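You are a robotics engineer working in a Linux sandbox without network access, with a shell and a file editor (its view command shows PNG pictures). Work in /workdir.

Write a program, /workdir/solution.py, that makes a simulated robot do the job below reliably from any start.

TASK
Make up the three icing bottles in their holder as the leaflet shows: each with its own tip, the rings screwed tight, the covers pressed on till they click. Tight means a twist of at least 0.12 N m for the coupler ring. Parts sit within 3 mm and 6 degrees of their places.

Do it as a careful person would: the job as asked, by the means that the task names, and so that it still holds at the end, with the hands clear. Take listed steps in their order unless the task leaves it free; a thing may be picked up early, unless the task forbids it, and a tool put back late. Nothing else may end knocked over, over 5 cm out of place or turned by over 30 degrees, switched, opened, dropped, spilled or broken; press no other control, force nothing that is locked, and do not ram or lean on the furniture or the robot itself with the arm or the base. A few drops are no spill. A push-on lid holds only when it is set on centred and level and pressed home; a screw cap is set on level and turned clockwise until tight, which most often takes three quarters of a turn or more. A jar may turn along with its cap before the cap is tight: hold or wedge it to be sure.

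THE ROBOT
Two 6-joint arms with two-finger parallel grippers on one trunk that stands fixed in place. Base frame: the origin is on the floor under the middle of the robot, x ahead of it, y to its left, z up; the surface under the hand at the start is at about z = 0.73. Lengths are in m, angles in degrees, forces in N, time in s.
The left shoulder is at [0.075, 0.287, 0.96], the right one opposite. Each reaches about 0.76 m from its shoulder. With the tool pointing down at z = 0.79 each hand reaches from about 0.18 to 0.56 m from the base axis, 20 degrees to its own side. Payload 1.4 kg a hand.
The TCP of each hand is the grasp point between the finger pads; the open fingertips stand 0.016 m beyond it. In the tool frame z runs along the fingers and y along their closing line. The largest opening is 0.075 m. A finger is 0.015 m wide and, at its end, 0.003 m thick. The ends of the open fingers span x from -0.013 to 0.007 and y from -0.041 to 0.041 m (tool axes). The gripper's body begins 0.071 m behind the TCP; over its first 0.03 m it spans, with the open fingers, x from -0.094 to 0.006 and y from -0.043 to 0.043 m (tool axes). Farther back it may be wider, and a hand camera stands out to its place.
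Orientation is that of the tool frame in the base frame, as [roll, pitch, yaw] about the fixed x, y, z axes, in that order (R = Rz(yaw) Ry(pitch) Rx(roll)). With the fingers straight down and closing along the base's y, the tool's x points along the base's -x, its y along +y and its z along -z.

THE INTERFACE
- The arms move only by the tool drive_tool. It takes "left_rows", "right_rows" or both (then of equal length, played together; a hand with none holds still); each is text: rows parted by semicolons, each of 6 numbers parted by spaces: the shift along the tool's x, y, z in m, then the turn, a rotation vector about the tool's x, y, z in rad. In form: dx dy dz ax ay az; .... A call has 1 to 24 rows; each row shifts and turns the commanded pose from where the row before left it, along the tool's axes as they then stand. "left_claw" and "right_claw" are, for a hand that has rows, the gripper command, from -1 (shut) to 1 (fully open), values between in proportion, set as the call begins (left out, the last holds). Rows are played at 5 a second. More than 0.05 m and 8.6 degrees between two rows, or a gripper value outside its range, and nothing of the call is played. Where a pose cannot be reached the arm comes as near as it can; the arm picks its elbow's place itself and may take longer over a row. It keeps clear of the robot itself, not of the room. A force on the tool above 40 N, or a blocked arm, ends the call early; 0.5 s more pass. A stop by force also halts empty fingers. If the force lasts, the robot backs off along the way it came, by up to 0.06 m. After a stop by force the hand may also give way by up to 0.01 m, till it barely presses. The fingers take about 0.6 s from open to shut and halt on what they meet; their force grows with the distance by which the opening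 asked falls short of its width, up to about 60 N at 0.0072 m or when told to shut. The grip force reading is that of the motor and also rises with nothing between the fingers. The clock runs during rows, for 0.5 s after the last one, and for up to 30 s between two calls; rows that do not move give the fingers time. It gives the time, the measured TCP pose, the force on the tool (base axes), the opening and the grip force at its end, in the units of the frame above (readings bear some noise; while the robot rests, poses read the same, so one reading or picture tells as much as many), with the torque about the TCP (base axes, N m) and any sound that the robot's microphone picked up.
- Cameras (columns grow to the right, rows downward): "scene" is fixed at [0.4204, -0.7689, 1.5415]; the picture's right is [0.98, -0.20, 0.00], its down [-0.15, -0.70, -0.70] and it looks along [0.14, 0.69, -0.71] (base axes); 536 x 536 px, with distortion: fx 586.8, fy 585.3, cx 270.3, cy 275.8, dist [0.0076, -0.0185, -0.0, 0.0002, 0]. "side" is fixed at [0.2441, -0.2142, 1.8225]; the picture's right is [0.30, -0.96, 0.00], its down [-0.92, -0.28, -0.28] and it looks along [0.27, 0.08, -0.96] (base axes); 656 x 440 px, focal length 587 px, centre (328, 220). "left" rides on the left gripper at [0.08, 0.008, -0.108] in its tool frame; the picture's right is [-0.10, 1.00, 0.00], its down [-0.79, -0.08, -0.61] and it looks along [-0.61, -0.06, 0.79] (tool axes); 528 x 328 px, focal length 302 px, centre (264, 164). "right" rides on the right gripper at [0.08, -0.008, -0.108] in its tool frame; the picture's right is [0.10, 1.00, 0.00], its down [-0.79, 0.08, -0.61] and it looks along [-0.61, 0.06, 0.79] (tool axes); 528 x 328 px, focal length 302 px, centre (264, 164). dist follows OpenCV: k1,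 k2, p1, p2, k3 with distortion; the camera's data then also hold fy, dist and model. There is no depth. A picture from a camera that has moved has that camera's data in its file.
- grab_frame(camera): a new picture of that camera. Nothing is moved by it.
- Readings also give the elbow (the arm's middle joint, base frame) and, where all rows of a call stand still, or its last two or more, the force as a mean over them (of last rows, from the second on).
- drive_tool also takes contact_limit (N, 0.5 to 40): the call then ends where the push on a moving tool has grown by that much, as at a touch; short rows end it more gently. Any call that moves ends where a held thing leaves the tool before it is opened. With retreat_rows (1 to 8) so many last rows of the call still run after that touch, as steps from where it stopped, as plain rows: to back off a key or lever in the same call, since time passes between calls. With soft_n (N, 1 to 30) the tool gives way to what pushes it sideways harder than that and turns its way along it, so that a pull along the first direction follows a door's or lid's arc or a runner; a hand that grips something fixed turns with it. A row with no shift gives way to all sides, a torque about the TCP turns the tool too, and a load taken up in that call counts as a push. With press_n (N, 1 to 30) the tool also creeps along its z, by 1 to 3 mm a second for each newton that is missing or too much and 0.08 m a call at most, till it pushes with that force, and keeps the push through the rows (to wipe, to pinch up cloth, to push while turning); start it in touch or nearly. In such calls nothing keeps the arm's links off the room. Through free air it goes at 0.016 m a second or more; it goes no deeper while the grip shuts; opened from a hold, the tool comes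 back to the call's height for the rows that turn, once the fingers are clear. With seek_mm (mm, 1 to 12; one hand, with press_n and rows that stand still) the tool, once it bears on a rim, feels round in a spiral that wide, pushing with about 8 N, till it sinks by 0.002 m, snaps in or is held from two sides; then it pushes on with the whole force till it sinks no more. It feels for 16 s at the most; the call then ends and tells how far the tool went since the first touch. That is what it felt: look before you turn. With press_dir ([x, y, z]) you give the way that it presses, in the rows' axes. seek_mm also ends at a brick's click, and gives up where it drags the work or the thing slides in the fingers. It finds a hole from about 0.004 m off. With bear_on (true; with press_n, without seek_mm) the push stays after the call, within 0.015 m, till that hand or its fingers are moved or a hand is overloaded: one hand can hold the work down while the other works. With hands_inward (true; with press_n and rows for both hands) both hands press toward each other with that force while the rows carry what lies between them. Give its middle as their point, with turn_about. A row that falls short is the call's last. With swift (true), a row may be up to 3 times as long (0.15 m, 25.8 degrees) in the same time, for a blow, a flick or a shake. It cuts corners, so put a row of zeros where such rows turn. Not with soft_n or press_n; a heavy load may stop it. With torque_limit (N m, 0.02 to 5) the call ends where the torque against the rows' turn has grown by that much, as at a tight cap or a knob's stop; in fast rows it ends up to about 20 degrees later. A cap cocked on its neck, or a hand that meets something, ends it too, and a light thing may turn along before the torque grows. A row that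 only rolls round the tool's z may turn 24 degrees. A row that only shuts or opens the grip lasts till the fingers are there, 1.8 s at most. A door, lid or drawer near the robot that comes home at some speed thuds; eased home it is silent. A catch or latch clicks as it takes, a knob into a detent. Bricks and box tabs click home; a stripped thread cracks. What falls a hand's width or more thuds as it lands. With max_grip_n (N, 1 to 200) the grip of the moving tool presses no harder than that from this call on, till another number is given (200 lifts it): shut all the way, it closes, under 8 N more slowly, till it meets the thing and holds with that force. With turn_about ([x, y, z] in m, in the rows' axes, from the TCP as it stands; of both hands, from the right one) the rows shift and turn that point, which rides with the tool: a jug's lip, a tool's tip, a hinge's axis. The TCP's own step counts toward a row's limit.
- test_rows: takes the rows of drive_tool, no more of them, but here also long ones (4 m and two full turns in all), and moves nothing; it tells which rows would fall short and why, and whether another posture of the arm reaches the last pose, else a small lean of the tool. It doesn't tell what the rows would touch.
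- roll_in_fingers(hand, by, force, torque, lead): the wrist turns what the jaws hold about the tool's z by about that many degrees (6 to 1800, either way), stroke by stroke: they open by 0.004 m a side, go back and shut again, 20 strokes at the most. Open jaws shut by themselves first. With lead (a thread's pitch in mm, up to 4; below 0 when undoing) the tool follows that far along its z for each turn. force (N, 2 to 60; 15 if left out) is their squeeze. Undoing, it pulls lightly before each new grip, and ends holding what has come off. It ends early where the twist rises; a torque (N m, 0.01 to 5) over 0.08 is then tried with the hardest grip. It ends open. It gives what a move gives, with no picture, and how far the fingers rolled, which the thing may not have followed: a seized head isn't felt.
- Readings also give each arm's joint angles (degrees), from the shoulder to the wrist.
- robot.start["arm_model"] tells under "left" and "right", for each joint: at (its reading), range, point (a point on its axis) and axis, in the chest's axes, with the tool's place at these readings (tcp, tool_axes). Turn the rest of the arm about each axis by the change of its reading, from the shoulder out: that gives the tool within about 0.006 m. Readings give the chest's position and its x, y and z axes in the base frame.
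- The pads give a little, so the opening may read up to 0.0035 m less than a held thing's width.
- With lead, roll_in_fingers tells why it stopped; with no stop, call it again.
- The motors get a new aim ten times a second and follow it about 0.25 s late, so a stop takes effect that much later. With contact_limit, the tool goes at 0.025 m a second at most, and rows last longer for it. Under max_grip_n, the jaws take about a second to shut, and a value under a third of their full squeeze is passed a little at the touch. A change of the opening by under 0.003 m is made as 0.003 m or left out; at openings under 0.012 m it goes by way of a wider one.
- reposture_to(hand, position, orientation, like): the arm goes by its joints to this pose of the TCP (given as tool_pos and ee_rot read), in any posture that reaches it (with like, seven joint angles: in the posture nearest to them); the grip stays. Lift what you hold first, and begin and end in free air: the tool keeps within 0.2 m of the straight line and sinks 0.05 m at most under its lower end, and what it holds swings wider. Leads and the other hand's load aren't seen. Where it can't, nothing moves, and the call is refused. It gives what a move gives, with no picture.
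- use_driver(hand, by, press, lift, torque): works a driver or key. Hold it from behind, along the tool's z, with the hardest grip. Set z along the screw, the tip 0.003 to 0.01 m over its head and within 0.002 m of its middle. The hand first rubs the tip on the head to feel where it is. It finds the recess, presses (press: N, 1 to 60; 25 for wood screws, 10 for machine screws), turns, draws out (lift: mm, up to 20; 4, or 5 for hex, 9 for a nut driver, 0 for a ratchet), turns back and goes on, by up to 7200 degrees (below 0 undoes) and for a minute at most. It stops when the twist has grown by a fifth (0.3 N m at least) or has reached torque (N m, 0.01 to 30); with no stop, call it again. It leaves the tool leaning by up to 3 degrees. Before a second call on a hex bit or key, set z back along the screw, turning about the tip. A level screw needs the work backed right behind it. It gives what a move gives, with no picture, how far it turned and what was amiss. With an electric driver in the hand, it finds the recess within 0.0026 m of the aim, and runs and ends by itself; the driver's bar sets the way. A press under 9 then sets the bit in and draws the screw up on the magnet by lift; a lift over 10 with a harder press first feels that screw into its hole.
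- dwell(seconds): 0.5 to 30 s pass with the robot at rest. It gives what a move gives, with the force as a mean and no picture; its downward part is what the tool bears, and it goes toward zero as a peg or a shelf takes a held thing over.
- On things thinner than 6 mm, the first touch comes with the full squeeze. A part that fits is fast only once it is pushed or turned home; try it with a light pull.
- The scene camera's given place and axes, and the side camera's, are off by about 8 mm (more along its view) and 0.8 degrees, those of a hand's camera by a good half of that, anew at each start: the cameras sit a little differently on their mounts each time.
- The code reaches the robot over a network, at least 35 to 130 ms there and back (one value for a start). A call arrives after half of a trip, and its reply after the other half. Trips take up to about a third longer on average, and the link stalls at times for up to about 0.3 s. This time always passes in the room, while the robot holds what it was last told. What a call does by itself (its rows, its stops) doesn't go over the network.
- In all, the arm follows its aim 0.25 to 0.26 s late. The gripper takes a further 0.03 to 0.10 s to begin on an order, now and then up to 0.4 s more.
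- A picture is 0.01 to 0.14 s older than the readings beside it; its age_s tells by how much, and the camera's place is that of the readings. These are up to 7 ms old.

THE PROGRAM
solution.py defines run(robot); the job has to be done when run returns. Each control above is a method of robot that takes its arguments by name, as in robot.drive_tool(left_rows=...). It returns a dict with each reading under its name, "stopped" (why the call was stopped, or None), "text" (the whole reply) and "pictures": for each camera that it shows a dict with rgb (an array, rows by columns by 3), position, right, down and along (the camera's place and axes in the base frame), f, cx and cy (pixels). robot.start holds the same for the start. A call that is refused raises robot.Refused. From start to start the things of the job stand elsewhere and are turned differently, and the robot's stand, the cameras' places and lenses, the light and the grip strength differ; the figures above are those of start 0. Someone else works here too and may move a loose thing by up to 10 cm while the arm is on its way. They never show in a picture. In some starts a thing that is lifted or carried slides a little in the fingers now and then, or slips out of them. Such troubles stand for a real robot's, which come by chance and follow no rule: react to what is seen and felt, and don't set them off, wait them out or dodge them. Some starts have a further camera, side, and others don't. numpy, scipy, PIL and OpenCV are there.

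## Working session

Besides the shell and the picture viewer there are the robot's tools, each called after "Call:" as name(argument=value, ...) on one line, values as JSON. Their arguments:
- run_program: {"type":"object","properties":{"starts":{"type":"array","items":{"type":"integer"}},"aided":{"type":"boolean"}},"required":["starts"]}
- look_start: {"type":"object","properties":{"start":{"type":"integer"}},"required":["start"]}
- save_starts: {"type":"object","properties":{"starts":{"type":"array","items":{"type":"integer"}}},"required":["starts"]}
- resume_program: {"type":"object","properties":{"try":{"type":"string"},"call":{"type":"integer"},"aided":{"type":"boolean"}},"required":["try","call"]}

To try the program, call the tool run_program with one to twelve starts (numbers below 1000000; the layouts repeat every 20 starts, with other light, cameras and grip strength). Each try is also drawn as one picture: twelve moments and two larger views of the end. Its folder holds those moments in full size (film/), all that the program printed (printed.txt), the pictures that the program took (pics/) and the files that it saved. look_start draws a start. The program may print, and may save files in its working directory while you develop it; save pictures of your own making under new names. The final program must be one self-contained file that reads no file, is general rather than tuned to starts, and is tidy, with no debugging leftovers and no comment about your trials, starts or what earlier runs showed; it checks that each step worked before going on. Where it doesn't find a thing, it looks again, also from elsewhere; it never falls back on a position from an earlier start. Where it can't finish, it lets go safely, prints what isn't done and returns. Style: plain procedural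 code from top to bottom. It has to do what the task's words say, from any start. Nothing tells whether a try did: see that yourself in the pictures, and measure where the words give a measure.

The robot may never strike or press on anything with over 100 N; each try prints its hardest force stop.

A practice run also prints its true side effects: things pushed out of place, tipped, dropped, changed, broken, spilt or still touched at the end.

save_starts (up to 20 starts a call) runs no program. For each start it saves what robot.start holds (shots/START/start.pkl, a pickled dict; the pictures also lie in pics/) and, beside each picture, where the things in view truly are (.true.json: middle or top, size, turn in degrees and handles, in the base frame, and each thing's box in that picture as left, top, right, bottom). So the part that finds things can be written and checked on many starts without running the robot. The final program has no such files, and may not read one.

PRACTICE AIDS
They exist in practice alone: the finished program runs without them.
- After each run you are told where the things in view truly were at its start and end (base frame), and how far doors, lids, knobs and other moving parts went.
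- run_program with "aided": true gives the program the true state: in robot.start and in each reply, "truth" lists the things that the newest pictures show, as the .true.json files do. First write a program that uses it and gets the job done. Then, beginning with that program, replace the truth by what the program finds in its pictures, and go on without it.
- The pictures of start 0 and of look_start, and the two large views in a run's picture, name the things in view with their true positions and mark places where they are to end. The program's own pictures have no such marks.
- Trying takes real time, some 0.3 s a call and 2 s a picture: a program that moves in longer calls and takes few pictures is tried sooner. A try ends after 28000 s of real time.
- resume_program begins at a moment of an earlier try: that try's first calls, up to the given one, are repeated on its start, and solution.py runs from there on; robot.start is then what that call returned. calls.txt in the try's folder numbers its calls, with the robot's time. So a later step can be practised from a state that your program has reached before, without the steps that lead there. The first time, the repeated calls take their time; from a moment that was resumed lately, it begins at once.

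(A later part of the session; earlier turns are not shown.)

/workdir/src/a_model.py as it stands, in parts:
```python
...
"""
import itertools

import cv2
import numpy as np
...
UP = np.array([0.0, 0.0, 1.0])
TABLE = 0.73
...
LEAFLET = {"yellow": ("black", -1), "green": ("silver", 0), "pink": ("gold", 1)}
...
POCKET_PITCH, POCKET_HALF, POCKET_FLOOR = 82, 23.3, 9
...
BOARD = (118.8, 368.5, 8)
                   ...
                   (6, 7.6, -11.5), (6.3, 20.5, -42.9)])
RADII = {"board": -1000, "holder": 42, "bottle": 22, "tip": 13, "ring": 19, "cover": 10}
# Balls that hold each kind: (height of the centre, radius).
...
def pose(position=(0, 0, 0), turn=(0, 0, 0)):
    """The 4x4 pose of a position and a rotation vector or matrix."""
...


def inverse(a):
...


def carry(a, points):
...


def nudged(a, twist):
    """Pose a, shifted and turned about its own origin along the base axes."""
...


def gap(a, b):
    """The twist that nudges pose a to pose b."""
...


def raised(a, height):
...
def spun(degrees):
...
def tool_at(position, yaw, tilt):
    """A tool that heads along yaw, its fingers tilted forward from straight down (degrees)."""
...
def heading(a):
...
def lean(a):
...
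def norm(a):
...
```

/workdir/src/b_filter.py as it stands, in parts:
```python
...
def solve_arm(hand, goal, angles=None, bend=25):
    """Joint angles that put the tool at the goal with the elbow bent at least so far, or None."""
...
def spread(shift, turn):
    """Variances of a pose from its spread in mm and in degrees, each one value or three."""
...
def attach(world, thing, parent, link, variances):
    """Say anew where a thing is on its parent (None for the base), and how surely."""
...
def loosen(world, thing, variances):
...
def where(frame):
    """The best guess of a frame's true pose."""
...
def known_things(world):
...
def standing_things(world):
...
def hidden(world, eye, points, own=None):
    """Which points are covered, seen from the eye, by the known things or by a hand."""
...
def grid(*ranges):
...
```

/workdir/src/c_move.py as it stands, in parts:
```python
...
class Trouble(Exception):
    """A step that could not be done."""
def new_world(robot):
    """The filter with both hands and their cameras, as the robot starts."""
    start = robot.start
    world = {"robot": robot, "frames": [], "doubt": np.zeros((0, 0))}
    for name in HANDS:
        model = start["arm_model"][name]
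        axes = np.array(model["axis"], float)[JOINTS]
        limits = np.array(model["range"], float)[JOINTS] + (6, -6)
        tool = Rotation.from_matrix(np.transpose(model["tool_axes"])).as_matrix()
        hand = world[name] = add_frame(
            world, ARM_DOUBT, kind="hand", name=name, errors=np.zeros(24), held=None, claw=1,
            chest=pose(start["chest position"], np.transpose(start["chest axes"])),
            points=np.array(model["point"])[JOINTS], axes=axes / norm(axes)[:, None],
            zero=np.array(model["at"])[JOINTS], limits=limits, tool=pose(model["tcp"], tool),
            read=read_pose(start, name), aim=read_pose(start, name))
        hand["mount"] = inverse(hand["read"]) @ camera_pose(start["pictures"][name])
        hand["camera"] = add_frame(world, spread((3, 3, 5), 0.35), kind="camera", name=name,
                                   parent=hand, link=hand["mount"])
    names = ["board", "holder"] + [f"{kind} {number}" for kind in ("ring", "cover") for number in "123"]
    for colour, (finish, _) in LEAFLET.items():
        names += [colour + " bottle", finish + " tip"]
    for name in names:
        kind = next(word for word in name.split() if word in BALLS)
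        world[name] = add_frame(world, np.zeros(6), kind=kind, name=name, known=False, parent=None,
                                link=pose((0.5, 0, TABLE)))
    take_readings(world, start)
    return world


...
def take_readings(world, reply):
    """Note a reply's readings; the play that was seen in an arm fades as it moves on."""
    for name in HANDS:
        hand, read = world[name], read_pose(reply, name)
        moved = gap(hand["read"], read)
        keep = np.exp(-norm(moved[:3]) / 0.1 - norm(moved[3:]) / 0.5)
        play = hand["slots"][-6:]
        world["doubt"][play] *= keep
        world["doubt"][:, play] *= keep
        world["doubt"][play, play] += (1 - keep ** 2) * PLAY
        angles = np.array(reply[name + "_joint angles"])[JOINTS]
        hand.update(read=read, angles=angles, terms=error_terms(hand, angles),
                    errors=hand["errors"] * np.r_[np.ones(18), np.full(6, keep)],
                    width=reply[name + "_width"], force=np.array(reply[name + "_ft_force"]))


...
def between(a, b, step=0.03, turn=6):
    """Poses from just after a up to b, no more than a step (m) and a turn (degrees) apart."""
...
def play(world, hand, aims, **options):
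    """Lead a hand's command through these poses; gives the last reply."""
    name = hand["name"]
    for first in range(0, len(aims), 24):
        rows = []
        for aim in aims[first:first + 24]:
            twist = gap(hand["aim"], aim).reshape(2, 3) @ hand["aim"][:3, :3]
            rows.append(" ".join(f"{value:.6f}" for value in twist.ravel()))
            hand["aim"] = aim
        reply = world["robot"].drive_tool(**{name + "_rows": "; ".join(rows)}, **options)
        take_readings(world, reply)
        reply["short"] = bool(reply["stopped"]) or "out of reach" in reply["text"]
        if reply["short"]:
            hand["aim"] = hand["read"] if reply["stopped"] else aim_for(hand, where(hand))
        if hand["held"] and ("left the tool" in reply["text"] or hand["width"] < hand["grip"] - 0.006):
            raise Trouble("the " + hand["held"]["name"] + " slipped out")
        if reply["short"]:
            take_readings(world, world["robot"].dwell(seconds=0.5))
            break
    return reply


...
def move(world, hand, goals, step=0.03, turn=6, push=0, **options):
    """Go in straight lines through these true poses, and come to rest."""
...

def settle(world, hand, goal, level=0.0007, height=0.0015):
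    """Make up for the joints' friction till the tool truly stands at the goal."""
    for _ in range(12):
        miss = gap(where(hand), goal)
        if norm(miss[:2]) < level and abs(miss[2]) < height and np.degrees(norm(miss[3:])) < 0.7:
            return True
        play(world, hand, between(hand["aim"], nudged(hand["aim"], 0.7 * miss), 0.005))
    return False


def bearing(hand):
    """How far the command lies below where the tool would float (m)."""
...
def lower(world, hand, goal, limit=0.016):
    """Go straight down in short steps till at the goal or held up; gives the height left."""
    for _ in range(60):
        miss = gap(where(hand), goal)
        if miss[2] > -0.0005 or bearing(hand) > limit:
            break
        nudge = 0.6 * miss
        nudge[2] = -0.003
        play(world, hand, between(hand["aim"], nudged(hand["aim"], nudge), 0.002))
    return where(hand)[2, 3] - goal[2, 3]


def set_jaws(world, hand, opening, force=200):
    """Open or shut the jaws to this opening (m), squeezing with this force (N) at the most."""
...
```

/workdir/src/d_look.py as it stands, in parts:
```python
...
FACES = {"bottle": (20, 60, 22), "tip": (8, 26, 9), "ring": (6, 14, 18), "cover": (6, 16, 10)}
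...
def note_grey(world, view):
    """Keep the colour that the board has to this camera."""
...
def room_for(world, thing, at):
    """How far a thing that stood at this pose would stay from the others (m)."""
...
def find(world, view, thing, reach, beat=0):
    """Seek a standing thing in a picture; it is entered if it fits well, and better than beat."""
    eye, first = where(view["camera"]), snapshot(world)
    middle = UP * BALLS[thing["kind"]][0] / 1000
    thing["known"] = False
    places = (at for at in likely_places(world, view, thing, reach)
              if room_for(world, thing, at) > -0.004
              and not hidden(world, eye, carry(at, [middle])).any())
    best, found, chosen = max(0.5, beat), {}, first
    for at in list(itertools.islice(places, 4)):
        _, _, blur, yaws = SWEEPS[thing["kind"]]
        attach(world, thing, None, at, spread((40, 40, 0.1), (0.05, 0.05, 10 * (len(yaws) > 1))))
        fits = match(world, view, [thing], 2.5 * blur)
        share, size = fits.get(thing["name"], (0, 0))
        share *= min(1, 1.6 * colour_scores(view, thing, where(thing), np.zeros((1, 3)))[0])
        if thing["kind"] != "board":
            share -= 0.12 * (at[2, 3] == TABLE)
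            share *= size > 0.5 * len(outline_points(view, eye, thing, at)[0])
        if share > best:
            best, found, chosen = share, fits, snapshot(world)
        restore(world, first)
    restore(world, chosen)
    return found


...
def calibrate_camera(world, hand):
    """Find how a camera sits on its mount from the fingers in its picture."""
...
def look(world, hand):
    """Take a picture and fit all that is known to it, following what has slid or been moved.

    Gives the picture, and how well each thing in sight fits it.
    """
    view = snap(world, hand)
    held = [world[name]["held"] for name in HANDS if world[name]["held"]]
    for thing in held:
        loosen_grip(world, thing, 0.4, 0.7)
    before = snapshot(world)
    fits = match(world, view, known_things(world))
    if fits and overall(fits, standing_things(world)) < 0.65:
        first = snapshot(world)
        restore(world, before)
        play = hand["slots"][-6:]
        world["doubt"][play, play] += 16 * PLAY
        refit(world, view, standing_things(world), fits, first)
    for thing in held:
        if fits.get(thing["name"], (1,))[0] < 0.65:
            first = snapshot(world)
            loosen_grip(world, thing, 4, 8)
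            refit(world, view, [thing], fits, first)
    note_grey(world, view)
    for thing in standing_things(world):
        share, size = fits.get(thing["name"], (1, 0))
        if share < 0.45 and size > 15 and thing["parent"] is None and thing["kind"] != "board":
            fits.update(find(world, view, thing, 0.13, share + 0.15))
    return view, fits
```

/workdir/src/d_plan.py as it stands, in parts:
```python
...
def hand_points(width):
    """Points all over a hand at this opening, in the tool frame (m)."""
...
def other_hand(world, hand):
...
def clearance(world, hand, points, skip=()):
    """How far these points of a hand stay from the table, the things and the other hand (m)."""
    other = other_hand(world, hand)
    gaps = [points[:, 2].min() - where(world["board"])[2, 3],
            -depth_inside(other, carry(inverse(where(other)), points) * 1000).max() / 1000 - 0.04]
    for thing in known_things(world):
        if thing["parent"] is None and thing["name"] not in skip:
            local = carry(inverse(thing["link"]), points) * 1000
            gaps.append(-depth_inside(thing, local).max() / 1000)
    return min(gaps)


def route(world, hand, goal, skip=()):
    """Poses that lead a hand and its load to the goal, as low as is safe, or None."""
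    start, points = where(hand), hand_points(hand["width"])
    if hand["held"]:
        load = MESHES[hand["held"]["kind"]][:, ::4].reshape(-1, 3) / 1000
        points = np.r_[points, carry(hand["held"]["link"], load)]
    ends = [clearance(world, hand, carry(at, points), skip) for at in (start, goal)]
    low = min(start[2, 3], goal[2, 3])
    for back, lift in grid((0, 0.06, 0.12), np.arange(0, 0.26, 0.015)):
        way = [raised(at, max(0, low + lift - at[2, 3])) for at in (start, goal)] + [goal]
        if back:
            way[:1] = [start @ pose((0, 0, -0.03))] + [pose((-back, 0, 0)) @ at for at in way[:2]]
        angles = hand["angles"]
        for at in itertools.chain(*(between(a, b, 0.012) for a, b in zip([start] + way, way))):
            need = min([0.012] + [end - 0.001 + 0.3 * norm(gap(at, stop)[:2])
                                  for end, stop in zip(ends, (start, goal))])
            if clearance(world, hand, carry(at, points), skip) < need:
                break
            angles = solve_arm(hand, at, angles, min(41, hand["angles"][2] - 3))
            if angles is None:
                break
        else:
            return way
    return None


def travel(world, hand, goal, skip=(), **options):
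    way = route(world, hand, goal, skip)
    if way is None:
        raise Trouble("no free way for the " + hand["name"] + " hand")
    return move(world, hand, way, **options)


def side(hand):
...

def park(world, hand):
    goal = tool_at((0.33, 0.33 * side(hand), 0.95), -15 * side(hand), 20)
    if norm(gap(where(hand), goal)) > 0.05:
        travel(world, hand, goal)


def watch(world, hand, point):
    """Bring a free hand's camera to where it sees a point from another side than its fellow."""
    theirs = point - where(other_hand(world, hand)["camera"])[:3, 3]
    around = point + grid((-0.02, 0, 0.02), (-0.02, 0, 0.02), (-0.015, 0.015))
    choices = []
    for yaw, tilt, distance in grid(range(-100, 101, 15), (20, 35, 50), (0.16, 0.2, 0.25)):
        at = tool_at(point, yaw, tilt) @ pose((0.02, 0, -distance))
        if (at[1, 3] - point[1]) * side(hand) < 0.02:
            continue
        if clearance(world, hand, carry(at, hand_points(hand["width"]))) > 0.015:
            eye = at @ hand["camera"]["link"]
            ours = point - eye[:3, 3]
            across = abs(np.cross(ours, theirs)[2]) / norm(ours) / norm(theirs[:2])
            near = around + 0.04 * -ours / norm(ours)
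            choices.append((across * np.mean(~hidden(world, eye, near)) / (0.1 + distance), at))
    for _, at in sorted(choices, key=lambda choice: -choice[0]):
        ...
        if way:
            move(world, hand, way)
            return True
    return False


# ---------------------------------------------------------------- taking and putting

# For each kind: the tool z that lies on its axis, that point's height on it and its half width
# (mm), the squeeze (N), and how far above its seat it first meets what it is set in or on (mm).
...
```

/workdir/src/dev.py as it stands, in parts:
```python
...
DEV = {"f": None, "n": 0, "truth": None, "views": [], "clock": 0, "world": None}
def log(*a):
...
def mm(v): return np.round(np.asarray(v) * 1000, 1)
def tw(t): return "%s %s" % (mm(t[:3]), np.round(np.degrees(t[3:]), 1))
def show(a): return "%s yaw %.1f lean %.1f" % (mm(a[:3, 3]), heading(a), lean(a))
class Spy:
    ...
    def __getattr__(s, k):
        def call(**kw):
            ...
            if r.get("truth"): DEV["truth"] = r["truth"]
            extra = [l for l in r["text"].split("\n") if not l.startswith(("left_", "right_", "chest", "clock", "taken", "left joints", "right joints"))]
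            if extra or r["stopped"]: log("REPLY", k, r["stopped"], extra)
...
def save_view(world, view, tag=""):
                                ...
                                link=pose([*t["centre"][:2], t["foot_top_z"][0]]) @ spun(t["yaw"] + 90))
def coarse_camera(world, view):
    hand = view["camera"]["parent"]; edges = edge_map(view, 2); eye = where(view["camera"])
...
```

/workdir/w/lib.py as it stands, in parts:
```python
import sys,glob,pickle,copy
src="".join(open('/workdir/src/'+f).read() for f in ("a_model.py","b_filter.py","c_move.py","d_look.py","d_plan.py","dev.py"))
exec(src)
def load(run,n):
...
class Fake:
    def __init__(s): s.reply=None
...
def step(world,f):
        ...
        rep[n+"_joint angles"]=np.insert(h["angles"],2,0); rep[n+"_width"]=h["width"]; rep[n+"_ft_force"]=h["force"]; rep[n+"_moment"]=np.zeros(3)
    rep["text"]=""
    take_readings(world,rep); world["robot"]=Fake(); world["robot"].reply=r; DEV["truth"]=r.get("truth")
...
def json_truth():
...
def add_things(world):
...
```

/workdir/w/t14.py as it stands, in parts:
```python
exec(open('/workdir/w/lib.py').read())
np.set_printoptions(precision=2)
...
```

```bash
cd /workdir; python3 - <<'E'
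s=open('src/d_look.py').read()
s=s.replace('''              if room_for(world, thing, at) > -0.004
              and not hidden(world, eye, carry(at, [middle])).any())''','''              if thing["kind"] == "board" or room_for(world, thing, at) > -0.004
              and not hidden(world, eye, carry(at, [middle])).any())''')
open('src/d_look.py','w').write(s)
s=open('src/a_model.py').read()
s=s.replace('RADII = {"board": -1000, ','RADII = {')
open('src/a_model.py','w').write(s)
s=open('src/c_move.py').read()
s=s.replace('''    world = {"robot": robot, "frames": [], "doubt": np.zeros((0, 0))}''','''    world = {"robot": robot, "frames": [], "doubt": np.zeros((0, 0)), "clicks": 0}''')
s=s.replace('''parent=hand, link=hand["mount"])''','''parent=hand, link=hand["mount"], grey=None)''')
s=s.replace('''    names = ["board", "holder"] +''','''    names = ["holder", "board"] +''')
s=s.replace('''width=reply[name + "_width"], force=np.array(reply[name + "_ft_force"]))''','''width=reply[name + "_width"], torque=reply[name + "_moment"][2])
    world["clicks"] += len(re.findall("heard:.*(?:snap|click)", reply.get("text", "")))''')
s=s.replace('''    for _ in range(12):
        miss = gap(where(hand), goal)
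        if norm(miss[:2]) < level and abs(miss[2]) < height and np.degrees(norm(miss[3:])) < 0.7:
            return True
        play(world, hand, between(hand["aim"], nudged(hand["aim"], 0.7 * miss), 0.005))
    return False''','''    for tries in range(16):
        miss = gap(where(hand), goal)
        worst = max(norm(miss[:2]) / level, abs(miss[2]) / height, np.degrees(norm(miss[3:])) / 0.8)
        if worst < max(1, tries / 8):
            return
        play(world, hand, between(hand["aim"], nudged(hand["aim"], 0.7 * miss), 0.005))
    raise Trouble("the " + hand["name"] + " hand does not get to its place")''').replace('def settle(world, hand, goal, level=0.0007, height=0.0015):','def settle(world, hand, goal, level, height):')
s=s.replace('''    return where(hand)[2, 3] - goal[2, 3]
''','').replace('till at the goal or held up; gives the height left.','till at the goal or held up.')
open('src/c_move.py','w').write(s)
s=open('src/a_model.py').read().replace('import itertools\n','import itertools\nimport re\n'); open('src/a_model.py','w').write(s)

s=open('src/d_plan.py').read()
s=s[:s.index('\n\n# ---------------------------------------------------------------- taking and putting')]
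s=s.replace('points[:, 2].min() - where(world["board"])[2, 3],','points[:, 2].min() - TABLE,')
s=s.replace('''    for thing in known_things(world):
        if thing["parent"] is None and thing["name"] not in skip:
            local = carry(inverse(thing["link"]), points) * 1000''','''    for thing in standing_things(world):
        if thing["name"] not in skip:
            local = carry(inverse(where(thing)), points) * 1000''')
s=s.replace('''def travel(world, hand, goal, skip=(), **options):
    way = route(world, hand, goal, skip)
    if way is None:
        raise Trouble("no free way for the " + hand["name"] + " hand")
    return move(world, hand, way, **options)''','''def travel(world, hand, goal):
    way = route(world, hand, goal)
    if way is not None:
        move(world, hand, way)
    if way is None or norm(gap(where(hand), goal)[:3]) > 0.03:
        raise Trouble("no free way for the " + hand["name"] + " hand")''')
s=s.replace('def route(world, hand, goal, skip=()):','def route(world, hand, goal):').replace('carry(at, points), skip)','carry(at, points))')
s=s.replace('''def park(world, hand):
    goal = tool_at((0.33, 0.33 * side(hand), 0.95), -15 * side(hand), 20)
    if norm(gap(where(hand), goal)) > 0.05:
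        travel(world, hand, goal)''','''def park(world, *hands):
    for hand in hands or [world[name] for name in HANDS]:
        goal = tool_at((0.33, 0.33 * side(hand), 0.95), -15 * side(hand), 20)
        if norm(gap(where(hand), goal)) > 0.1:
            travel(world, hand, goal)''')
s=s.replace('''            move(world, hand, way)
            return True
    return False
''','''            move(world, hand, way)
            return
''')
s+='''

# ---------------------------------------------------------------- searching

# Tool poses from which the left hand looks over the table, mirrored for the right hand:
# position, yaw and tilt.
LOOKOUTS = [((0.34, 0.1, 0.97), -10, 22), ((0.36, 0.28, 0.94), 0, 20), ((0.4, 0.16, 0.94), 0, 20),
            ((0.46, 0.06, 0.99), -20, 20), ((0.46, 0.3, 0.97), -15, 20), ((0.28, 0.1, 0.94), 0, 0),
            ((0.3, 0.32, 0.94), 15, 0), ((0.52, 0.22, 0.97), -60, 25)]


def lookout(hand, number):
    (x, y, z), yaw, tilt = LOOKOUTS[number]
    return tool_at((x, y * side(hand), z), yaw * side(hand), tilt)


def look_for_missing(world, hand, reach):
    """Take a picture, and seek in it the things whose places are not known."""
    view = look(world, hand)[0]
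    holder, board = world["holder"], world["board"]
    if not holder["known"] and find(world, view, holder, reach):
        board["link"] = board["link"] if board["known"] else where(holder)
    if holder["known"] and not board["known"] and find(world, view, board, 0.12):
        note_grey(world, view)
    for thing in world["frames"]:
        if thing["kind"] in FACES and not thing["known"] and hand["camera"]["grey"] is not None:
            find(world, view, thing, reach)


def missing(world):
    return [frame["name"] for frame in world["frames"] if not frame.get("known", True)]


def survey(world):
    """Let each hand find its camera's mount, and then look over the table till all is found."""
    for name in HANDS:
        hand = world[name]
        y = 0.3 * side(hand)
        move(world, hand, [tool_at((0.27, y, 0.97), 0, 0), tool_at((0.25, y, 0.87), 0, -10)])
        for opening in (0.03, 0.075):
            set_jaws(world, hand, opening)
            if calibrate_camera(world, hand) < 0.4:
                raise Trouble("the " + name + " camera does not show its fingers")
        move(world, hand, [tool_at((0.3, y, 0.97), 0, 10)])
    for numbers in ((0, 1, 2), (3, 4), (5, 6, 7)):
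        for name in HANDS:
            for number in numbers:
                travel(world, world[name], lookout(world[name], number))
                look_for_missing(world, world[name], 0.45)
            park(world, world[name])
        if not missing(world):
            return
    raise Trouble("not found: " + ", ".join(missing(world)))


def search(world, thing):
    """Look for a lost thing from one lookout after another, the nearest first."""
    spots = [(world[name], lookout(world[name], number))
             for name in HANDS for number in range(len(LOOKOUTS))]
    spots.sort(key=lambda spot: norm((carry(spot[1], (0.05, 0, 0.2)) - where(thing)[:3, 3])[:2]))
    for tries, (hand, at) in enumerate(spots):
        if thing["known"]:
            return
        park(world, other_hand(world, hand))
        travel(world, hand, at)
        look_for_missing(world, hand, 0.15 + 0.05 * tries)
    if not thing["known"]:
        raise Trouble("the " + thing["name"] + " is not to be found")
'''
open('src/d_plan.py','w').write(s)
E
cat > src/e_work.py <<'E'


# ---------------------------------------------------------------- taking and putting

# For each kind: the tool z that lies on its axis and that point's height on it (mm), the
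# squeeze (N), its seat's height on what carries it, and how far above that it first meets it (mm).
HANDLING = {"bottle": (0, 66, 30, POCKET_FLOOR, 36), "tip": (14, 9, 6, 99.5, 12),
            "ring": (14, 7.5, 12, 99, 43), "cover": (14, 8, 10, 129, 13)}


def grip_pose(thing, at, yaw, tilt):
    depth, height = np.array(HANDLING[thing["kind"]][:2]) / 1000
    return tool_at(carry(at, UP * height), yaw, tilt) @ pose((0.001, 0, -depth))


def open_width(thing):
    return (2 * RADII[thing["kind"]] + 22) / 1000


def seat_pose(seat):
    return where(seat["parent"]) @ seat["link"]


def room_at(world, hand, thing, grip):
    """How far the open hand stays from everything else when it is around a thing (m)."""
    points = carry(grip, hand_points(open_width(thing)))
    high = points[points[:, 2] > grip[2, 3] - 0.005]
    return min(0.015, clearance(world, hand, high, [thing["name"]]),
               clearance(world, hand, points, [thing["name"], "board"]) + 0.004)


def best_yaw(world, hand, thing, at, tilt, above):
    """The yaw that lets the hand reach a thing at this pose with the most room, or None."""
    natural = np.degrees(np.arctan2(at[1, 3] - 0.287 * side(hand), at[0, 3]))
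    square = heading(at) % 90 + np.array([-90, 0])
    choices = []
    for yaw in square if thing["kind"] == "bottle" else range(-90, 91, 10):
        grip = grip_pose(thing, at, yaw, tilt)
        room = room_at(world, hand, thing, grip)
        choices.append((room - 4e-5 * abs(yaw - natural), room, yaw, grip))
    for _, room, yaw, grip in sorted(choices, key=lambda choice: -choice[0]):
        if room > 0.004 and all(solve_arm(hand, raised(grip, height), bend=45) is not None
                                for height in (above, -0.01)):
            return yaw
    return None


def plan_carry(world, thing, start, seat):
    """The hand, tilt and both yaws that carry a thing from a pose to its seat, or None."""
    end, above = seat_pose(seat), seat["mouth"] + 0.02
    for tilt, name in itertools.product(range(20, 51, 5), HANDS):
        first = best_yaw(world, world[name], thing, start, tilt, 0.06)
        last = None if first is None else best_yaw(world, world[name], thing, end, tilt, above)
        if last is not None:
            return world[name], tilt, first, last
    return None


def free_spots(world, thing, near):
    """Seats on the board with room for a thing and the fingers, the nearest to a pose first."""
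    spots = [{"parent": world["board"], "link": pose(spot / 1000), "mouth": 0}
             for spot in grid(range(-85, 86, 34), range(-330, 331, 44), [BOARD[2]])]
    spots = [spot for spot in spots if room_for(world, thing, seat_pose(spot)) > 0.025]
    return sorted(spots, key=lambda spot: norm(gap(seat_pose(spot), near)[:2]))


def take(world, hand, thing, yaw, tilt):
    """Pick a thing up, making sure on the way that it is still where the plan has it."""
    name, planned = thing["name"], where(thing)
    set_jaws(world, hand, open_width(thing))
    travel(world, hand, raised(grip_pose(thing, planned, yaw, tilt), 0.05))
    for height in (0.008, 0.002):
        loosen(world, thing, spread((0.7, 0.7, 0), 0))
        thing["known"] = look(world, hand)[1].get(name, (0,))[0] > 0.4
        moved = gap(planned, where(thing))
        if not thing["known"] or norm(moved[:2]) > 0.008 or abs(moved[5]) > 0.1:
            raise Trouble("the " + name + " is not where it was")
        goal = grip_pose(thing, where(thing), yaw + np.degrees(moved[5]), tilt)
        move(world, hand, [raised(goal, height)], 1.5 * height + 0.001)
    settle(world, hand, goal, 0.0012, 0.0012)
    set_jaws(world, hand, 0, HANDLING[thing["kind"]][2])
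    if abs(hand["width"] * 1000 - 2 * RADII[thing["kind"]] + 1) > 4.5:
        thing["known"] = False
        raise Trouble("the " + name + " is not between the fingers")
    link = inverse(where(hand)) @ where(thing)
    link[1, 3] = 0
    attach(world, thing, hand, link, spread(1, 2))
    hand.update(held=thing, grip=hand["width"])
    move(world, hand, [where(hand), raised(where(hand), 0.015)], 0.008)
    look(world, hand)


def over_seat(hand, seat, yaw, height):
    """The tool pose, at about this yaw, that holds the hand's load this high over its seat."""
    at, back = raised(seat_pose(seat), height), inverse(hand["held"]["link"])
    turn = yaw - heading(at @ back)
    return at @ spun(90 * round(turn / 90) if hand["held"]["kind"] == "bottle" else turn) @ back


def look_with_both(world, hand, thing):
    """Let both cameras look; gives the better share of a thing's outline that they find."""
    return max(look(world, looker)[1].get(thing["name"], (0,))[0]
               for looker in (hand, other_hand(world, hand)))


def put(world, hand, seat, yaw):
    """Lower the held thing onto its seat while the other hand watches."""
    thing, mouth = hand["held"], seat["mouth"]
    travel(world, hand, over_seat(hand, seat, yaw, mouth + 0.014))
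    look(world, hand)
    watch(world, other_hand(world, hand), raised(seat_pose(seat), mouth)[:3, 3])
    for _ in range(4):
        move(world, hand, [over_seat(hand, seat, yaw, mouth + 0.008)], 0.005)
        if look_with_both(world, hand, thing) < 0.35:
            raise Trouble("the " + thing["name"] + " is not seen in the fingers")
        settle(world, hand, over_seat(hand, seat, yaw, mouth + 0.004), 0.0007, 0.0025)
        lower(world, hand, over_seat(hand, seat, yaw, -0.006))
        look_with_both(world, hand, thing)
        if gap(seat_pose(seat), where(thing))[2] < 0.003:
            return
    raise Trouble("the " + thing["name"] + " does not go onto its seat")


def let_go(world, hand, seat):
    """Stop pushing, open the fingers, and draw the hand back from a thing on its seat."""
    thing, hand["held"] = hand["held"], None
    move(world, hand, [where(hand)], 0.008)
    set_jaws(world, hand, open_width(thing) - 0.006)
    enter_on_seat(world, thing, seat)
    move(world, hand, [where(hand) @ pose((0, 0, -0.045))], 0.012)


def enter_on_seat(world, thing, seat):
    turn = 3 * (thing["kind"] == "bottle")
    if seat["parent"] is world["board"]:
        attach(world, thing, None, seat_pose(seat), spread((3, 3, 0.1), (0.05, 0.05, turn)))
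    else:
        attach(world, thing, seat["parent"], seat["link"], spread(0.8, (1.5, 1.5, turn)))


def sits_right(world, hand, thing, seat):
    """Whether the pictures show a thing on its seat."""
    share = look_with_both(world, hand, thing)
    miss = gap(seat_pose(seat), where(thing))
    return share > 0.45 and norm(miss[:3]) < 0.004 and np.degrees(norm(miss[3:5])) < 6


def carry_to(world, thing, seat):
    """Take a thing to its seat, by way of a spot on the board where no hand reaches both.

    Gives the hand, which still holds it there.
    """
    plan = plan_carry(world, thing, where(thing), seat)
    for spot in free_spots(world, thing, seat_pose(seat))[:20] if plan is None else ():
        if plan_carry(world, thing, where(thing), spot) and plan_carry(world, thing, seat_pose(spot), seat):
            let_go(world, carry_to(world, thing, spot), spot)
            park(world)
            plan = plan_carry(world, thing, where(thing), seat)
            break
    if plan is None:
        raise Trouble("no hand can take the " + thing["name"] + " to its place")
    hand, tilt, first, last = plan
    take(world, hand, thing, first, tilt)
    put(world, hand, seat, last)
    return hand


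def set_down(world, hand):
    """Stand the held thing on the nearest free spot of the board that the hand can reach."""
    thing = hand["held"]
    move(world, hand, [raised(where(hand), 0.045)], 0.008)
    park(world, other_hand(world, hand))
    for spot, turn in itertools.product(free_spots(world, thing, where(thing))[:30], (0, -30, 30)):
        yaw = heading(where(hand)) + turn
        goal = over_seat(hand, spot, yaw, 0)
        if (solve_arm(hand, goal, bend=45) is not None and room_at(world, hand, thing, goal) > 0.004
                and route(world, hand, raised(goal, 0.014))):
            put(world, hand, spot, yaw)
            let_go(world, hand, spot)
            return
    raise Trouble("no spot to set the " + thing["name"] + " down")


def free_hands(world):
    """After a step has gone wrong: set down what is held, open the fingers and draw back."""
    for hand in (world[name] for name in HANDS):
        thing = hand["held"]
        if thing and not hand["slipped"]:
            try:
                set_down(world, hand)
            except Trouble:
                if not hand["slipped"]:
                    raise
        if hand["held"]:
            thing.update(link=where(thing), parent=None, known=False)
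            hand.update(held=None, slipped=False)
        if where(hand)[2, 3] < 0.92:
            set_jaws(world, hand, max(hand["width"], 0.05))
            move(world, hand, [where(hand) @ pose((0, 0, -0.045))], 0.012)


# ---------------------------------------------------------------- screwing and pressing

RING_PITCH, RING_HOME = 0.0034, 0.089  # a turn's lead, and the tight ring's height on its bottle
TIGHT = 0.27  # N m beyond the friction, well over the 0.12 that is asked


def ring_grip(ring, yaw, tilt):
    """The tool pose around a ring that lies on the axis of its bottle."""
    return grip_pose(ring, pose(carry(where(ring["parent"]), UP * ring["link"][2, 3])), yaw, tilt)


def plan_strokes(world, ring):
    """The hand, tilt and falling yaws of the longest clockwise stroke that an arm can make."""
    best = (None, 0, [])
    for tilt, name in itertools.product(range(20, 41, 5), HANDS):
        yaws = []
        for yaw in range(90, -91, -5):
            grip = ring_grip(ring, yaw, tilt)
            free = (solve_arm(world[name], raised(grip, 0.01), bend=45) is not None
                    and room_at(world, world[name], ring, grip) > 0.004)
            yaws = yaws + [yaw] if free else []
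            if len(yaws) > len(best[2]):
                best = (world[name], tilt, yaws)
        if len(best[2]) > 16:
            break
    if len(best[2]) < 6:
        raise Trouble("no hand can turn the " + ring["name"])
    spare = max(0, len(best[2]) - 21) // 2
    return best[0], best[1], best[2][spare:spare + 21]


def twist_tight(world, hand, ring, tilt, friction):
    """Turn a ring on in small steps with a firm grip; gives whether it holds against that."""
    yaw, torques = heading(where(hand)), [0]
    set_jaws(world, hand, 0, 35)
    for turn in np.arange(0, 40, 1.25):
        move(world, hand, [ring_grip(ring, yaw - turn, tilt)], push=1)
        torques.append(hand["torque"] - friction)
        if min(torques[-2:]) > TIGHT:
            return True
    return False


def screw_down(world, ring):
    """Turn a ring clockwise, stroke by stroke, till it is tight at the foot of its thread."""
    park(world)
    hand, tilt, yaws = plan_strokes(world, ring)
    opening = open_width(ring) - 0.008
    set_jaws(world, hand, opening)
    travel(world, hand, ring_grip(ring, yaws[0], tilt) @ pose((0, 0, -0.045)))
    look(world, hand)
    move(world, hand, [ring_grip(ring, yaws[0], tilt)], 0.012)
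    frictions, resisted = [], False
    for _ in range(int(5 * 360 / (yaws[0] - yaws[-1])) + 6):
        loosen(world, ring, spread((0, 0, 0.6), 0))
        look(world, hand)
        settle(world, hand, ring_grip(ring, yaws[0], tilt), 0.0012, 0.0015)
        low = ring["link"][2, 3] < RING_HOME + 0.002
        tight = False
        if resisted:
            tight = twist_tight(world, hand, ring, tilt, np.median(frictions))
            resisted = False
        else:
            set_jaws(world, hand, 0, 15)
            reply = move(world, hand, [ring_grip(ring, yaw, tilt) for yaw in yaws], push=2,
                         torque_limit=0.15)
            frictions.append(hand["torque"])
            resisted = reply["short"] or hand["torque"] > np.median(frictions) + 0.1
        end = heading(where(hand))
        height = max(RING_HOME, ring["link"][2, 3] - RING_PITCH * (yaws[0] - end) / 360)
        ring["link"] = raised(ring["link"], height - ring["link"][2, 3])
        move(world, hand, [where(hand)], 0.008)
        set_jaws(world, hand, opening)
        if tight:
            move(world, hand, [where(hand) @ pose((0, 0, -0.045))], 0.012)
            if not low:
                raise Trouble("the " + ring["name"] + " jams above its seat")
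            return
        move(world, hand, [ring_grip(ring, yaw, tilt) for yaw in yaws[::-1] if yaw >= end - 1])
    raise Trouble("the " + ring["name"] + " does not get tight")


def press_home(world, hand):
    """Push the held cover straight down, harder and harder, till it clicks."""
    at = goal = where(hand)
    clicks = world["clicks"]
    for push in range(4, 37, 2):
        move(world, hand, [goal], 0.004, push=push, max_grip_n=push + 10)
        if world["clicks"] > clicks:
            return
        goal = nudged(goal, 0.5 * gap(where(hand), at) * (1, 1, 0, 1, 1, 1))
    raise Trouble("the " + hand["held"]["name"] + " does not click")


# ---------------------------------------------------------------- the job

def list_steps(world):
    """The leaflet's steps in their order: each thing with its seat."""
    order = {kind: sorted((world[f"{kind} {number}"] for number in "123"),
                          key=lambda thing: -where(thing)[0, 3]) for kind in ("ring", "cover")}
    order["bottle"] = [world[colour + " bottle"] for colour in LEAFLET]
    order["tip"] = [world[finish + " tip"] for finish, _ in LEAFLET.values()]
    steps = []
    for kind, (_, _, _, height, mouth) in HANDLING.items():
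        for thing, bottle, (_, pocket) in zip(order[kind], order["bottle"], LEAFLET.values()):
            parent, y = (world["holder"], pocket * POCKET_PITCH) if kind == "bottle" else (bottle, 0)
            link = pose((0, y / 1000, height / 1000))
            steps.append((thing, {"parent": parent, "link": link, "mouth": mouth / 1000}))
    return steps


def fit_part(world, thing, seat):
    """Set a thing on its seat and make it fast, starting afresh when something goes wrong."""
    for tries_left in range(6, -1, -1):
        try:
            if thing["parent"] is None:
                search(world, thing)
                park(world)
                hand = carry_to(world, thing, seat)
                if thing["kind"] == "cover":
                    press_home(world, hand)
                let_go(world, hand, seat)
                if not sits_right(world, hand, thing, seat):
                    thing.update(link=where(thing), parent=None, known=False)
                    raise Trouble("the " + thing["name"] + " does not sit right")
            if thing["kind"] == "ring":
                screw_down(world, thing)
            return
        except Trouble:
            if not tries_left:
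                raise
            free_hands(world)


def run(robot):
    world = new_world(robot)
    steps = None
    try:
        survey(world)
        steps = list_steps(world)
        while steps:
            fit_part(world, *steps[0])
            steps.pop(0)
        park(world)
    except (Trouble, robot.Refused) as trouble:
        print("Stopped:", trouble)
        left = [f"{thing['name']} onto the {seat['parent']['name']}" for thing, seat in steps or ()]
        print("Not done:", "the whole job" if steps is None else ", ".join(left))
        try:
            free_hands(world)
            park(world)
        except (Trouble, robot.Refused) as trouble:
            print("The hands are not clear:", trouble)
E
python3 - <<'E'
s=open('/workdir/src/c_move.py').read()
s=s.replace('held=None, claw=1,','held=None, slipped=False,').replace('''            raise Trouble("the " + hand["held"]["name"] + " slipped out")''','''            hand["slipped"] = True
            raise Trouble("the " + hand["held"]["name"] + " slipped out")''')
open('/workdir/src/c_move.py','w').write(s)
s=open('/workdir/w/lib.py').read()
s=s.replace('"d_plan.py","dev.py"','"d_plan.py","e_work.py","dev.py"').replace('rep["text"]=""','rep["text"]=""; world.setdefault("clicks",0)')
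open('/workdir/w/lib.py','w').write(s)
s=open('/workdir/src/dev.py').read()
s=s[:s.index('def coarse_camera')]
s=s.replace('"left joints", "right joints"))]','"left joints", "right joints"))]')
open('/workdir/src/dev.py','w').write(s)
E
cat > src/hooks.py <<'E'

import copy, traceback
def short(n): return "".join(x[0] for x in n.split()) if " " in n else n[:2]
def st(h, goal=None):
    r = DEV["reply"]
    return "%s at %s %s lag %s F %s w %.1f g %s" % (h["name"], show(where(h)), "" if goal is None else "miss " + tw(gap(where(h), goal)), tw(gap(h["read"], h["aim"])), r.get(h["name"] + "_ft_force"), h["width"] * 1000, r.get(h["name"] + "_finger_force"))
def rel_truth(world, thing):
    """estimate against truth, both in the holder's frame"""
    word = {"holder": "holder", "bottle": "icing bottle", "tip": "piping", "ring": "ring", "cover": "cover", "board": "board"}[thing["kind"]]
    c = carry(where(thing), UP * {"holder": .023, "bottle": .0555, "tip": .021, "ring": .008, "cover": .01, "board": .004}[thing["kind"]])
    for t in DEV["truth"] or []:
        if "holder" in t["name"]: DEV["H"] = pose((*t["centre"][:2], .738)) @ spun(t["yaw"] + 90)
    T = [t for t in DEV["truth"] or [] if word in t["name"]]
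    if "H" in DEV and world["holder"]["known"]: c = carry(DEV["H"] @ inverse(where(world["holder"])), c)
    if not T: return "%s est %s lean %.1f" % (short(thing["name"]), mm(c), lean(where(thing)))
    t = min(T, key=lambda t: norm(np.array(t["centre"]) - c))
    return "%s est %s lean %.1f true-est %s yaw %s tilt %s" % (short(thing["name"]), mm(c), lean(where(thing)), mm(np.array(t["centre"]) - c), t["yaw"], t["tilt"])
def dump(world): return {k: v for k, v in world.items() if k != "robot"}
_look = look
def look(world, hand):
    before = where(hand); t = time.time(); pre = copy.deepcopy(dump(world)); tag = traceback.extract_stack(limit=2)[0].name
    if tag == "<genexpr>": tag = traceback.extract_stack(limit=4)[0].name
    view, s = _look(world, hand)
    log("look", tag, hand["name"], tw(gap(before, where(hand))), " ".join("%s:%d" % (short(k), v[0] * 100) for k, v in s.items()), "%.1fs" % (time.time() - t))
    if DEV.get("thing") and DEV["thing"]["known"]: log("  ", rel_truth(world, DEV["thing"]))
    os.makedirs("st", exist_ok=True); pickle.dump((pre, DEV["reply"]), open("st/%04d.pkl" % DEV["n"], "wb"))
    save_view(world, view, tag); return view, s
def wrap(name, after):
    inner = globals()[name]
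    def outer(*a, **k):
        n = DEV["n"]; r = inner(*a, **k); text = after(r, *a, **k)
        if text: log(name, "(%d)" % (DEV["n"] - n), text)
        return r
    globals()[name] = outer
wrap("find", lambda r, w, v, t, reach, beat=0: (r or beat) and "%s beat %.2f -> %s %s" % (t["name"], beat, r and "%.2f" % r[t["name"]][0], rel_truth(w, t)))
wrap("settle", lambda r, w, h, g, *a: st(h, g))
wrap("lower", lambda r, w, h, g, *a: "bearing %.1f " % (bearing(h) * 1000) + st(h, g))
wrap("plan_carry", lambda r, w, t, *a: "%s %s" % (t["name"], r and (r[0]["name"], *np.round(r[1:]))))
wrap("plan_strokes", lambda r, w, t: "%s %s %s..%s" % (r[0]["name"], r[1], r[2][0], r[2][-1]))
wrap("move", lambda r, w, h, goals, *a, **k: k.get("push") and "push %s Mz %.2f " % (k["push"], h["torque"]) + st(h, goals[-1]))
wrap("set_jaws", lambda r, w, h, o, *a: o == 0 and st(h))
wrap("watch", lambda r, w, h, p: show(where(h)))
wrap("calibrate_camera", lambda r, w, h: "%.2f %s" % (r, tw(gap(h["mount"], h["camera"]["link"]))))
wrap("sits_right", lambda r, w, h, t, s: "%s %s %s" % (t["name"], r, tw(gap(seat_pose(s), where(t)))))
wrap("twist_tight", lambda r, w, h, t, tilt, f: "%s friction %.2f height %.1f" % (r, f, t["link"][2, 3] * 1000))
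wrap("free_hands", lambda r, w: "done")
def _trouble(self, *a): Exception.__init__(self, *a); log("TROUBLE", *a)
Trouble.__init__ = _trouble
_fit_part = fit_part
def fit_part(world, thing, seat):
    DEV["thing"] = thing
    pickle.dump((dump(world), DEV["n"], world.get("steps")), open("cp_%04d.pkl" % DEV["n"], "wb")); log("PART", thing["name"], "cp", DEV["n"])
    _fit_part(world, thing, seat)
_list_steps = list_steps
def list_steps(world):
    if "steps" not in world: world["steps"] = _list_steps(world)
    return world["steps"]
_run = run
def run(robot):
    global new_world, survey
    if RESUME:
        world, DEV["n"], _ = pickle.load(open(RESUME, "rb")); spy = Spy(robot); world["robot"] = spy
        new_world = lambda robot: world; survey = lambda world: None
        if STEPS: del world["steps"][STEPS:]
        _run(spy)
    else:
        _run(Spy(robot))
    log("END")
E
cat > mk.sh <<'E'
#!/bin/bash
# mk.sh final | dev [checkpoint [steps]]
cd /workdir/src; F="a_model.py b_filter.py c_move.py d_look.py d_plan.py e_work.py"
if [ "$1" = final ]; then cat $F > ../solution.py; else cat $F dev.py hooks.py > ../solution.py; echo "RESUME = '${2:+/workdir/runs/$2}'; STEPS = ${3:-0}" >> ../solution.py; fi
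python3 -m py_compile ../solution.py && python3 -m pyflakes ../solution.py 2>/dev/null | head
E
./mk.sh dev
cat > w/dry.py <<'E'
exec(open('/workdir/w/lib.py').read())
fs=sorted(glob.glob('/workdir/runs/018_start6/st/*.pkl')); world=pickle.load(open(fs[0],'rb'))[0]; add_things(world)
cnt={}
for t in json_truth():
    n=t["name"]; kind=[k for w,k in (("holder","holder"),("board","board"),("icing","bottle"),("piping","tip"),("ring","ring"),("cover","cover")) if w in n][0]; cnt[kind]=cnt.get(kind,0)+1
    name=kind if kind in ("holder","board") else n.split()[0]+" "+kind if kind in("bottle","tip") else "%s %d"%(kind,cnt[kind])
    attach(world,world[name],None,pose([*t["centre"][:2],t["foot_top_z"][0]])@spun(t["yaw"]+90),spread(1,1))
def setp(h,at):
    h["angles"]=solve_arm(h,at); h["read"]=at; h["errors"]=h["errors"]*0
def parkall():
    for n in HANDS: h=world[n]; setp(h,tool_at((0.33,0.33*side(h),0.95),-15*side(h),20)); h["width"]=.05; h["held"]=None
if __name__=="__main__":
  parkall()
  for n in HANDS: print(n,[None if (a:=solve_arm(world[n],lookout(world[n],k),bend=45)) is None else round(a[2]) for k in range(len(LOOKOUTS))])
  for thing,seat in list_steps(world):
    parkall(); t=time.time(); p=plan_carry(world,thing,where(thing),seat); print(thing["name"],seat["parent"]["name"],p and (p[0]["name"],p[1:]),"%.1fs"%(time.time()-t),end=" ")
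    if p:
        h,tilt,a,b=p; h["width"]=open_width(thing); g=grip_pose(thing,where(thing),a,tilt); print(route(world,h,raised(g,.05)) is not None,end=" "); attach(world,thing,h,inverse(g)@where(thing),spread(1,1)); setp(h,raised(g,.015)); h["held"]=thing; h["width"]-=.022
        t=time.time(); w=route(world,h,over_seat(h,seat,b,seat["mouth"]+.014)); print(w and [mm(x[:3,3]) for x in w],"%.1fs"%(time.time()-t))
    enter_on_seat(world,thing,seat); parkall()
    if thing["kind"]=="ring": t=time.time(); p=plan_strokes(world,thing); print("   strokes",p[0]["name"],p[1],p[2][0],p[2][-1],"%.1fs"%(time.time()-t)); thing["link"]=raised(thing["link"],-.01)
E
python3 w/dry.py
```

```text
left [101, 115, 99, 52, 84, 99, 110, 58]
right [100, 115, 99, 52, 84, 99, 110, 58]
yellow bottle holder ('left', (40, np.float64(14.0), np.float64(0.0))) 0.1s True [array([471.3, 334.8, 893.4]), array([531.2, -47. , 893.4]), array([531.2, -47. , 862.4])] 0.2s
green bottle holder ('left', (25, np.float64(-9.0), np.float64(0.0))) 0.0s True [array([541.1, 235.1, 863.6]), array([531.1,  35. , 863.6]), array([531.1,  35. , 862.6])] 0.1s
pink bottle holder ('left', (20, np.float64(6.000000000000001), np.float64(0.0))) 0.0s True [array([581.1, 334.9, 863.7]), array([531.1, 117. , 863.7]), array([531.1, 117. , 862.7])] 0.1s
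black tip yellow bottle ('right', (25, 10, 20)) 0.5s True [array([ 515.3, -151.2,  894.3]), array([525.6, -49.3, 894.3]), array([525.6, -49.3, 893.8])] 0.2s
silver tip green bottle ('left', (30, -40, -30)) 0.7s True [array([ 429.5, -135.3,  799.6]), array([ 381. , -144.9,  773.6]), array([465.2,  38.9, 893.1]), array([525.2,  38.9, 893.1]), array([525.2,  38.9, 893.1])] 0.4s
gold tip pink bottle ('right', (45, 10, 30)) 1.5s True [array([ 586.6, -151.8,  921.2]), array([522.8, 111.7, 921.2]), array([522.8, 111.7, 890.7])] 0.3s
ring 3 yellow bottle ('right', (25, 10, 20)) 0.5s True [array([ 590.3, -221.2,  907.8]), array([525.6, -49.3, 922.8]), array([525.6, -49.3, 922.8])] 0.3s
   strokes right 25 75 -20 0.7s
ring 2 green bottle ('right', (35, 10, 20)) 1.1s True [array([ 513.3, -221.5,  921.4]), array([523.7,  32. , 921.4]), array([523.7,  32. , 921.4])] 0.3s
   strokes left 25 10 -70 0.5s
ring 1 pink bottle ('left', (45, -50, -20)) 1.4s True [array([ 426.5, -195.6,  790.9]), array([ 380.2, -211.9,  769.7]), array([462. , 120.6, 919.7]), array([522. , 120.6, 919.7]), array([522. , 120.6, 919.7])] 0.3s
   strokes left 20 30 -70 0.2s
cover 3 yellow bottle ('right', (25, 0, 20)) 0.5s True [array([ 590.2, -285. ,  908.3]), array([525.6, -49.3, 923.3]), array([525.6, -49.3, 923.3])] 0.4s
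cover 2 green bottle ('right', (35, 0, 30)) 1.1s True [array([ 513.2, -285. ,  936.9]), array([524.3,  30.6, 936.9]), array([524.3,  30.6, 921.9])] 0.5s
cover 1 pink bottle ('right', (45, 0, 40)) 1.3s True [array([ 436.4, -285. ,  935.2]), array([523.9, 110.2, 935.2]), array([523.9, 110.2, 920.2])] 0.6s
```

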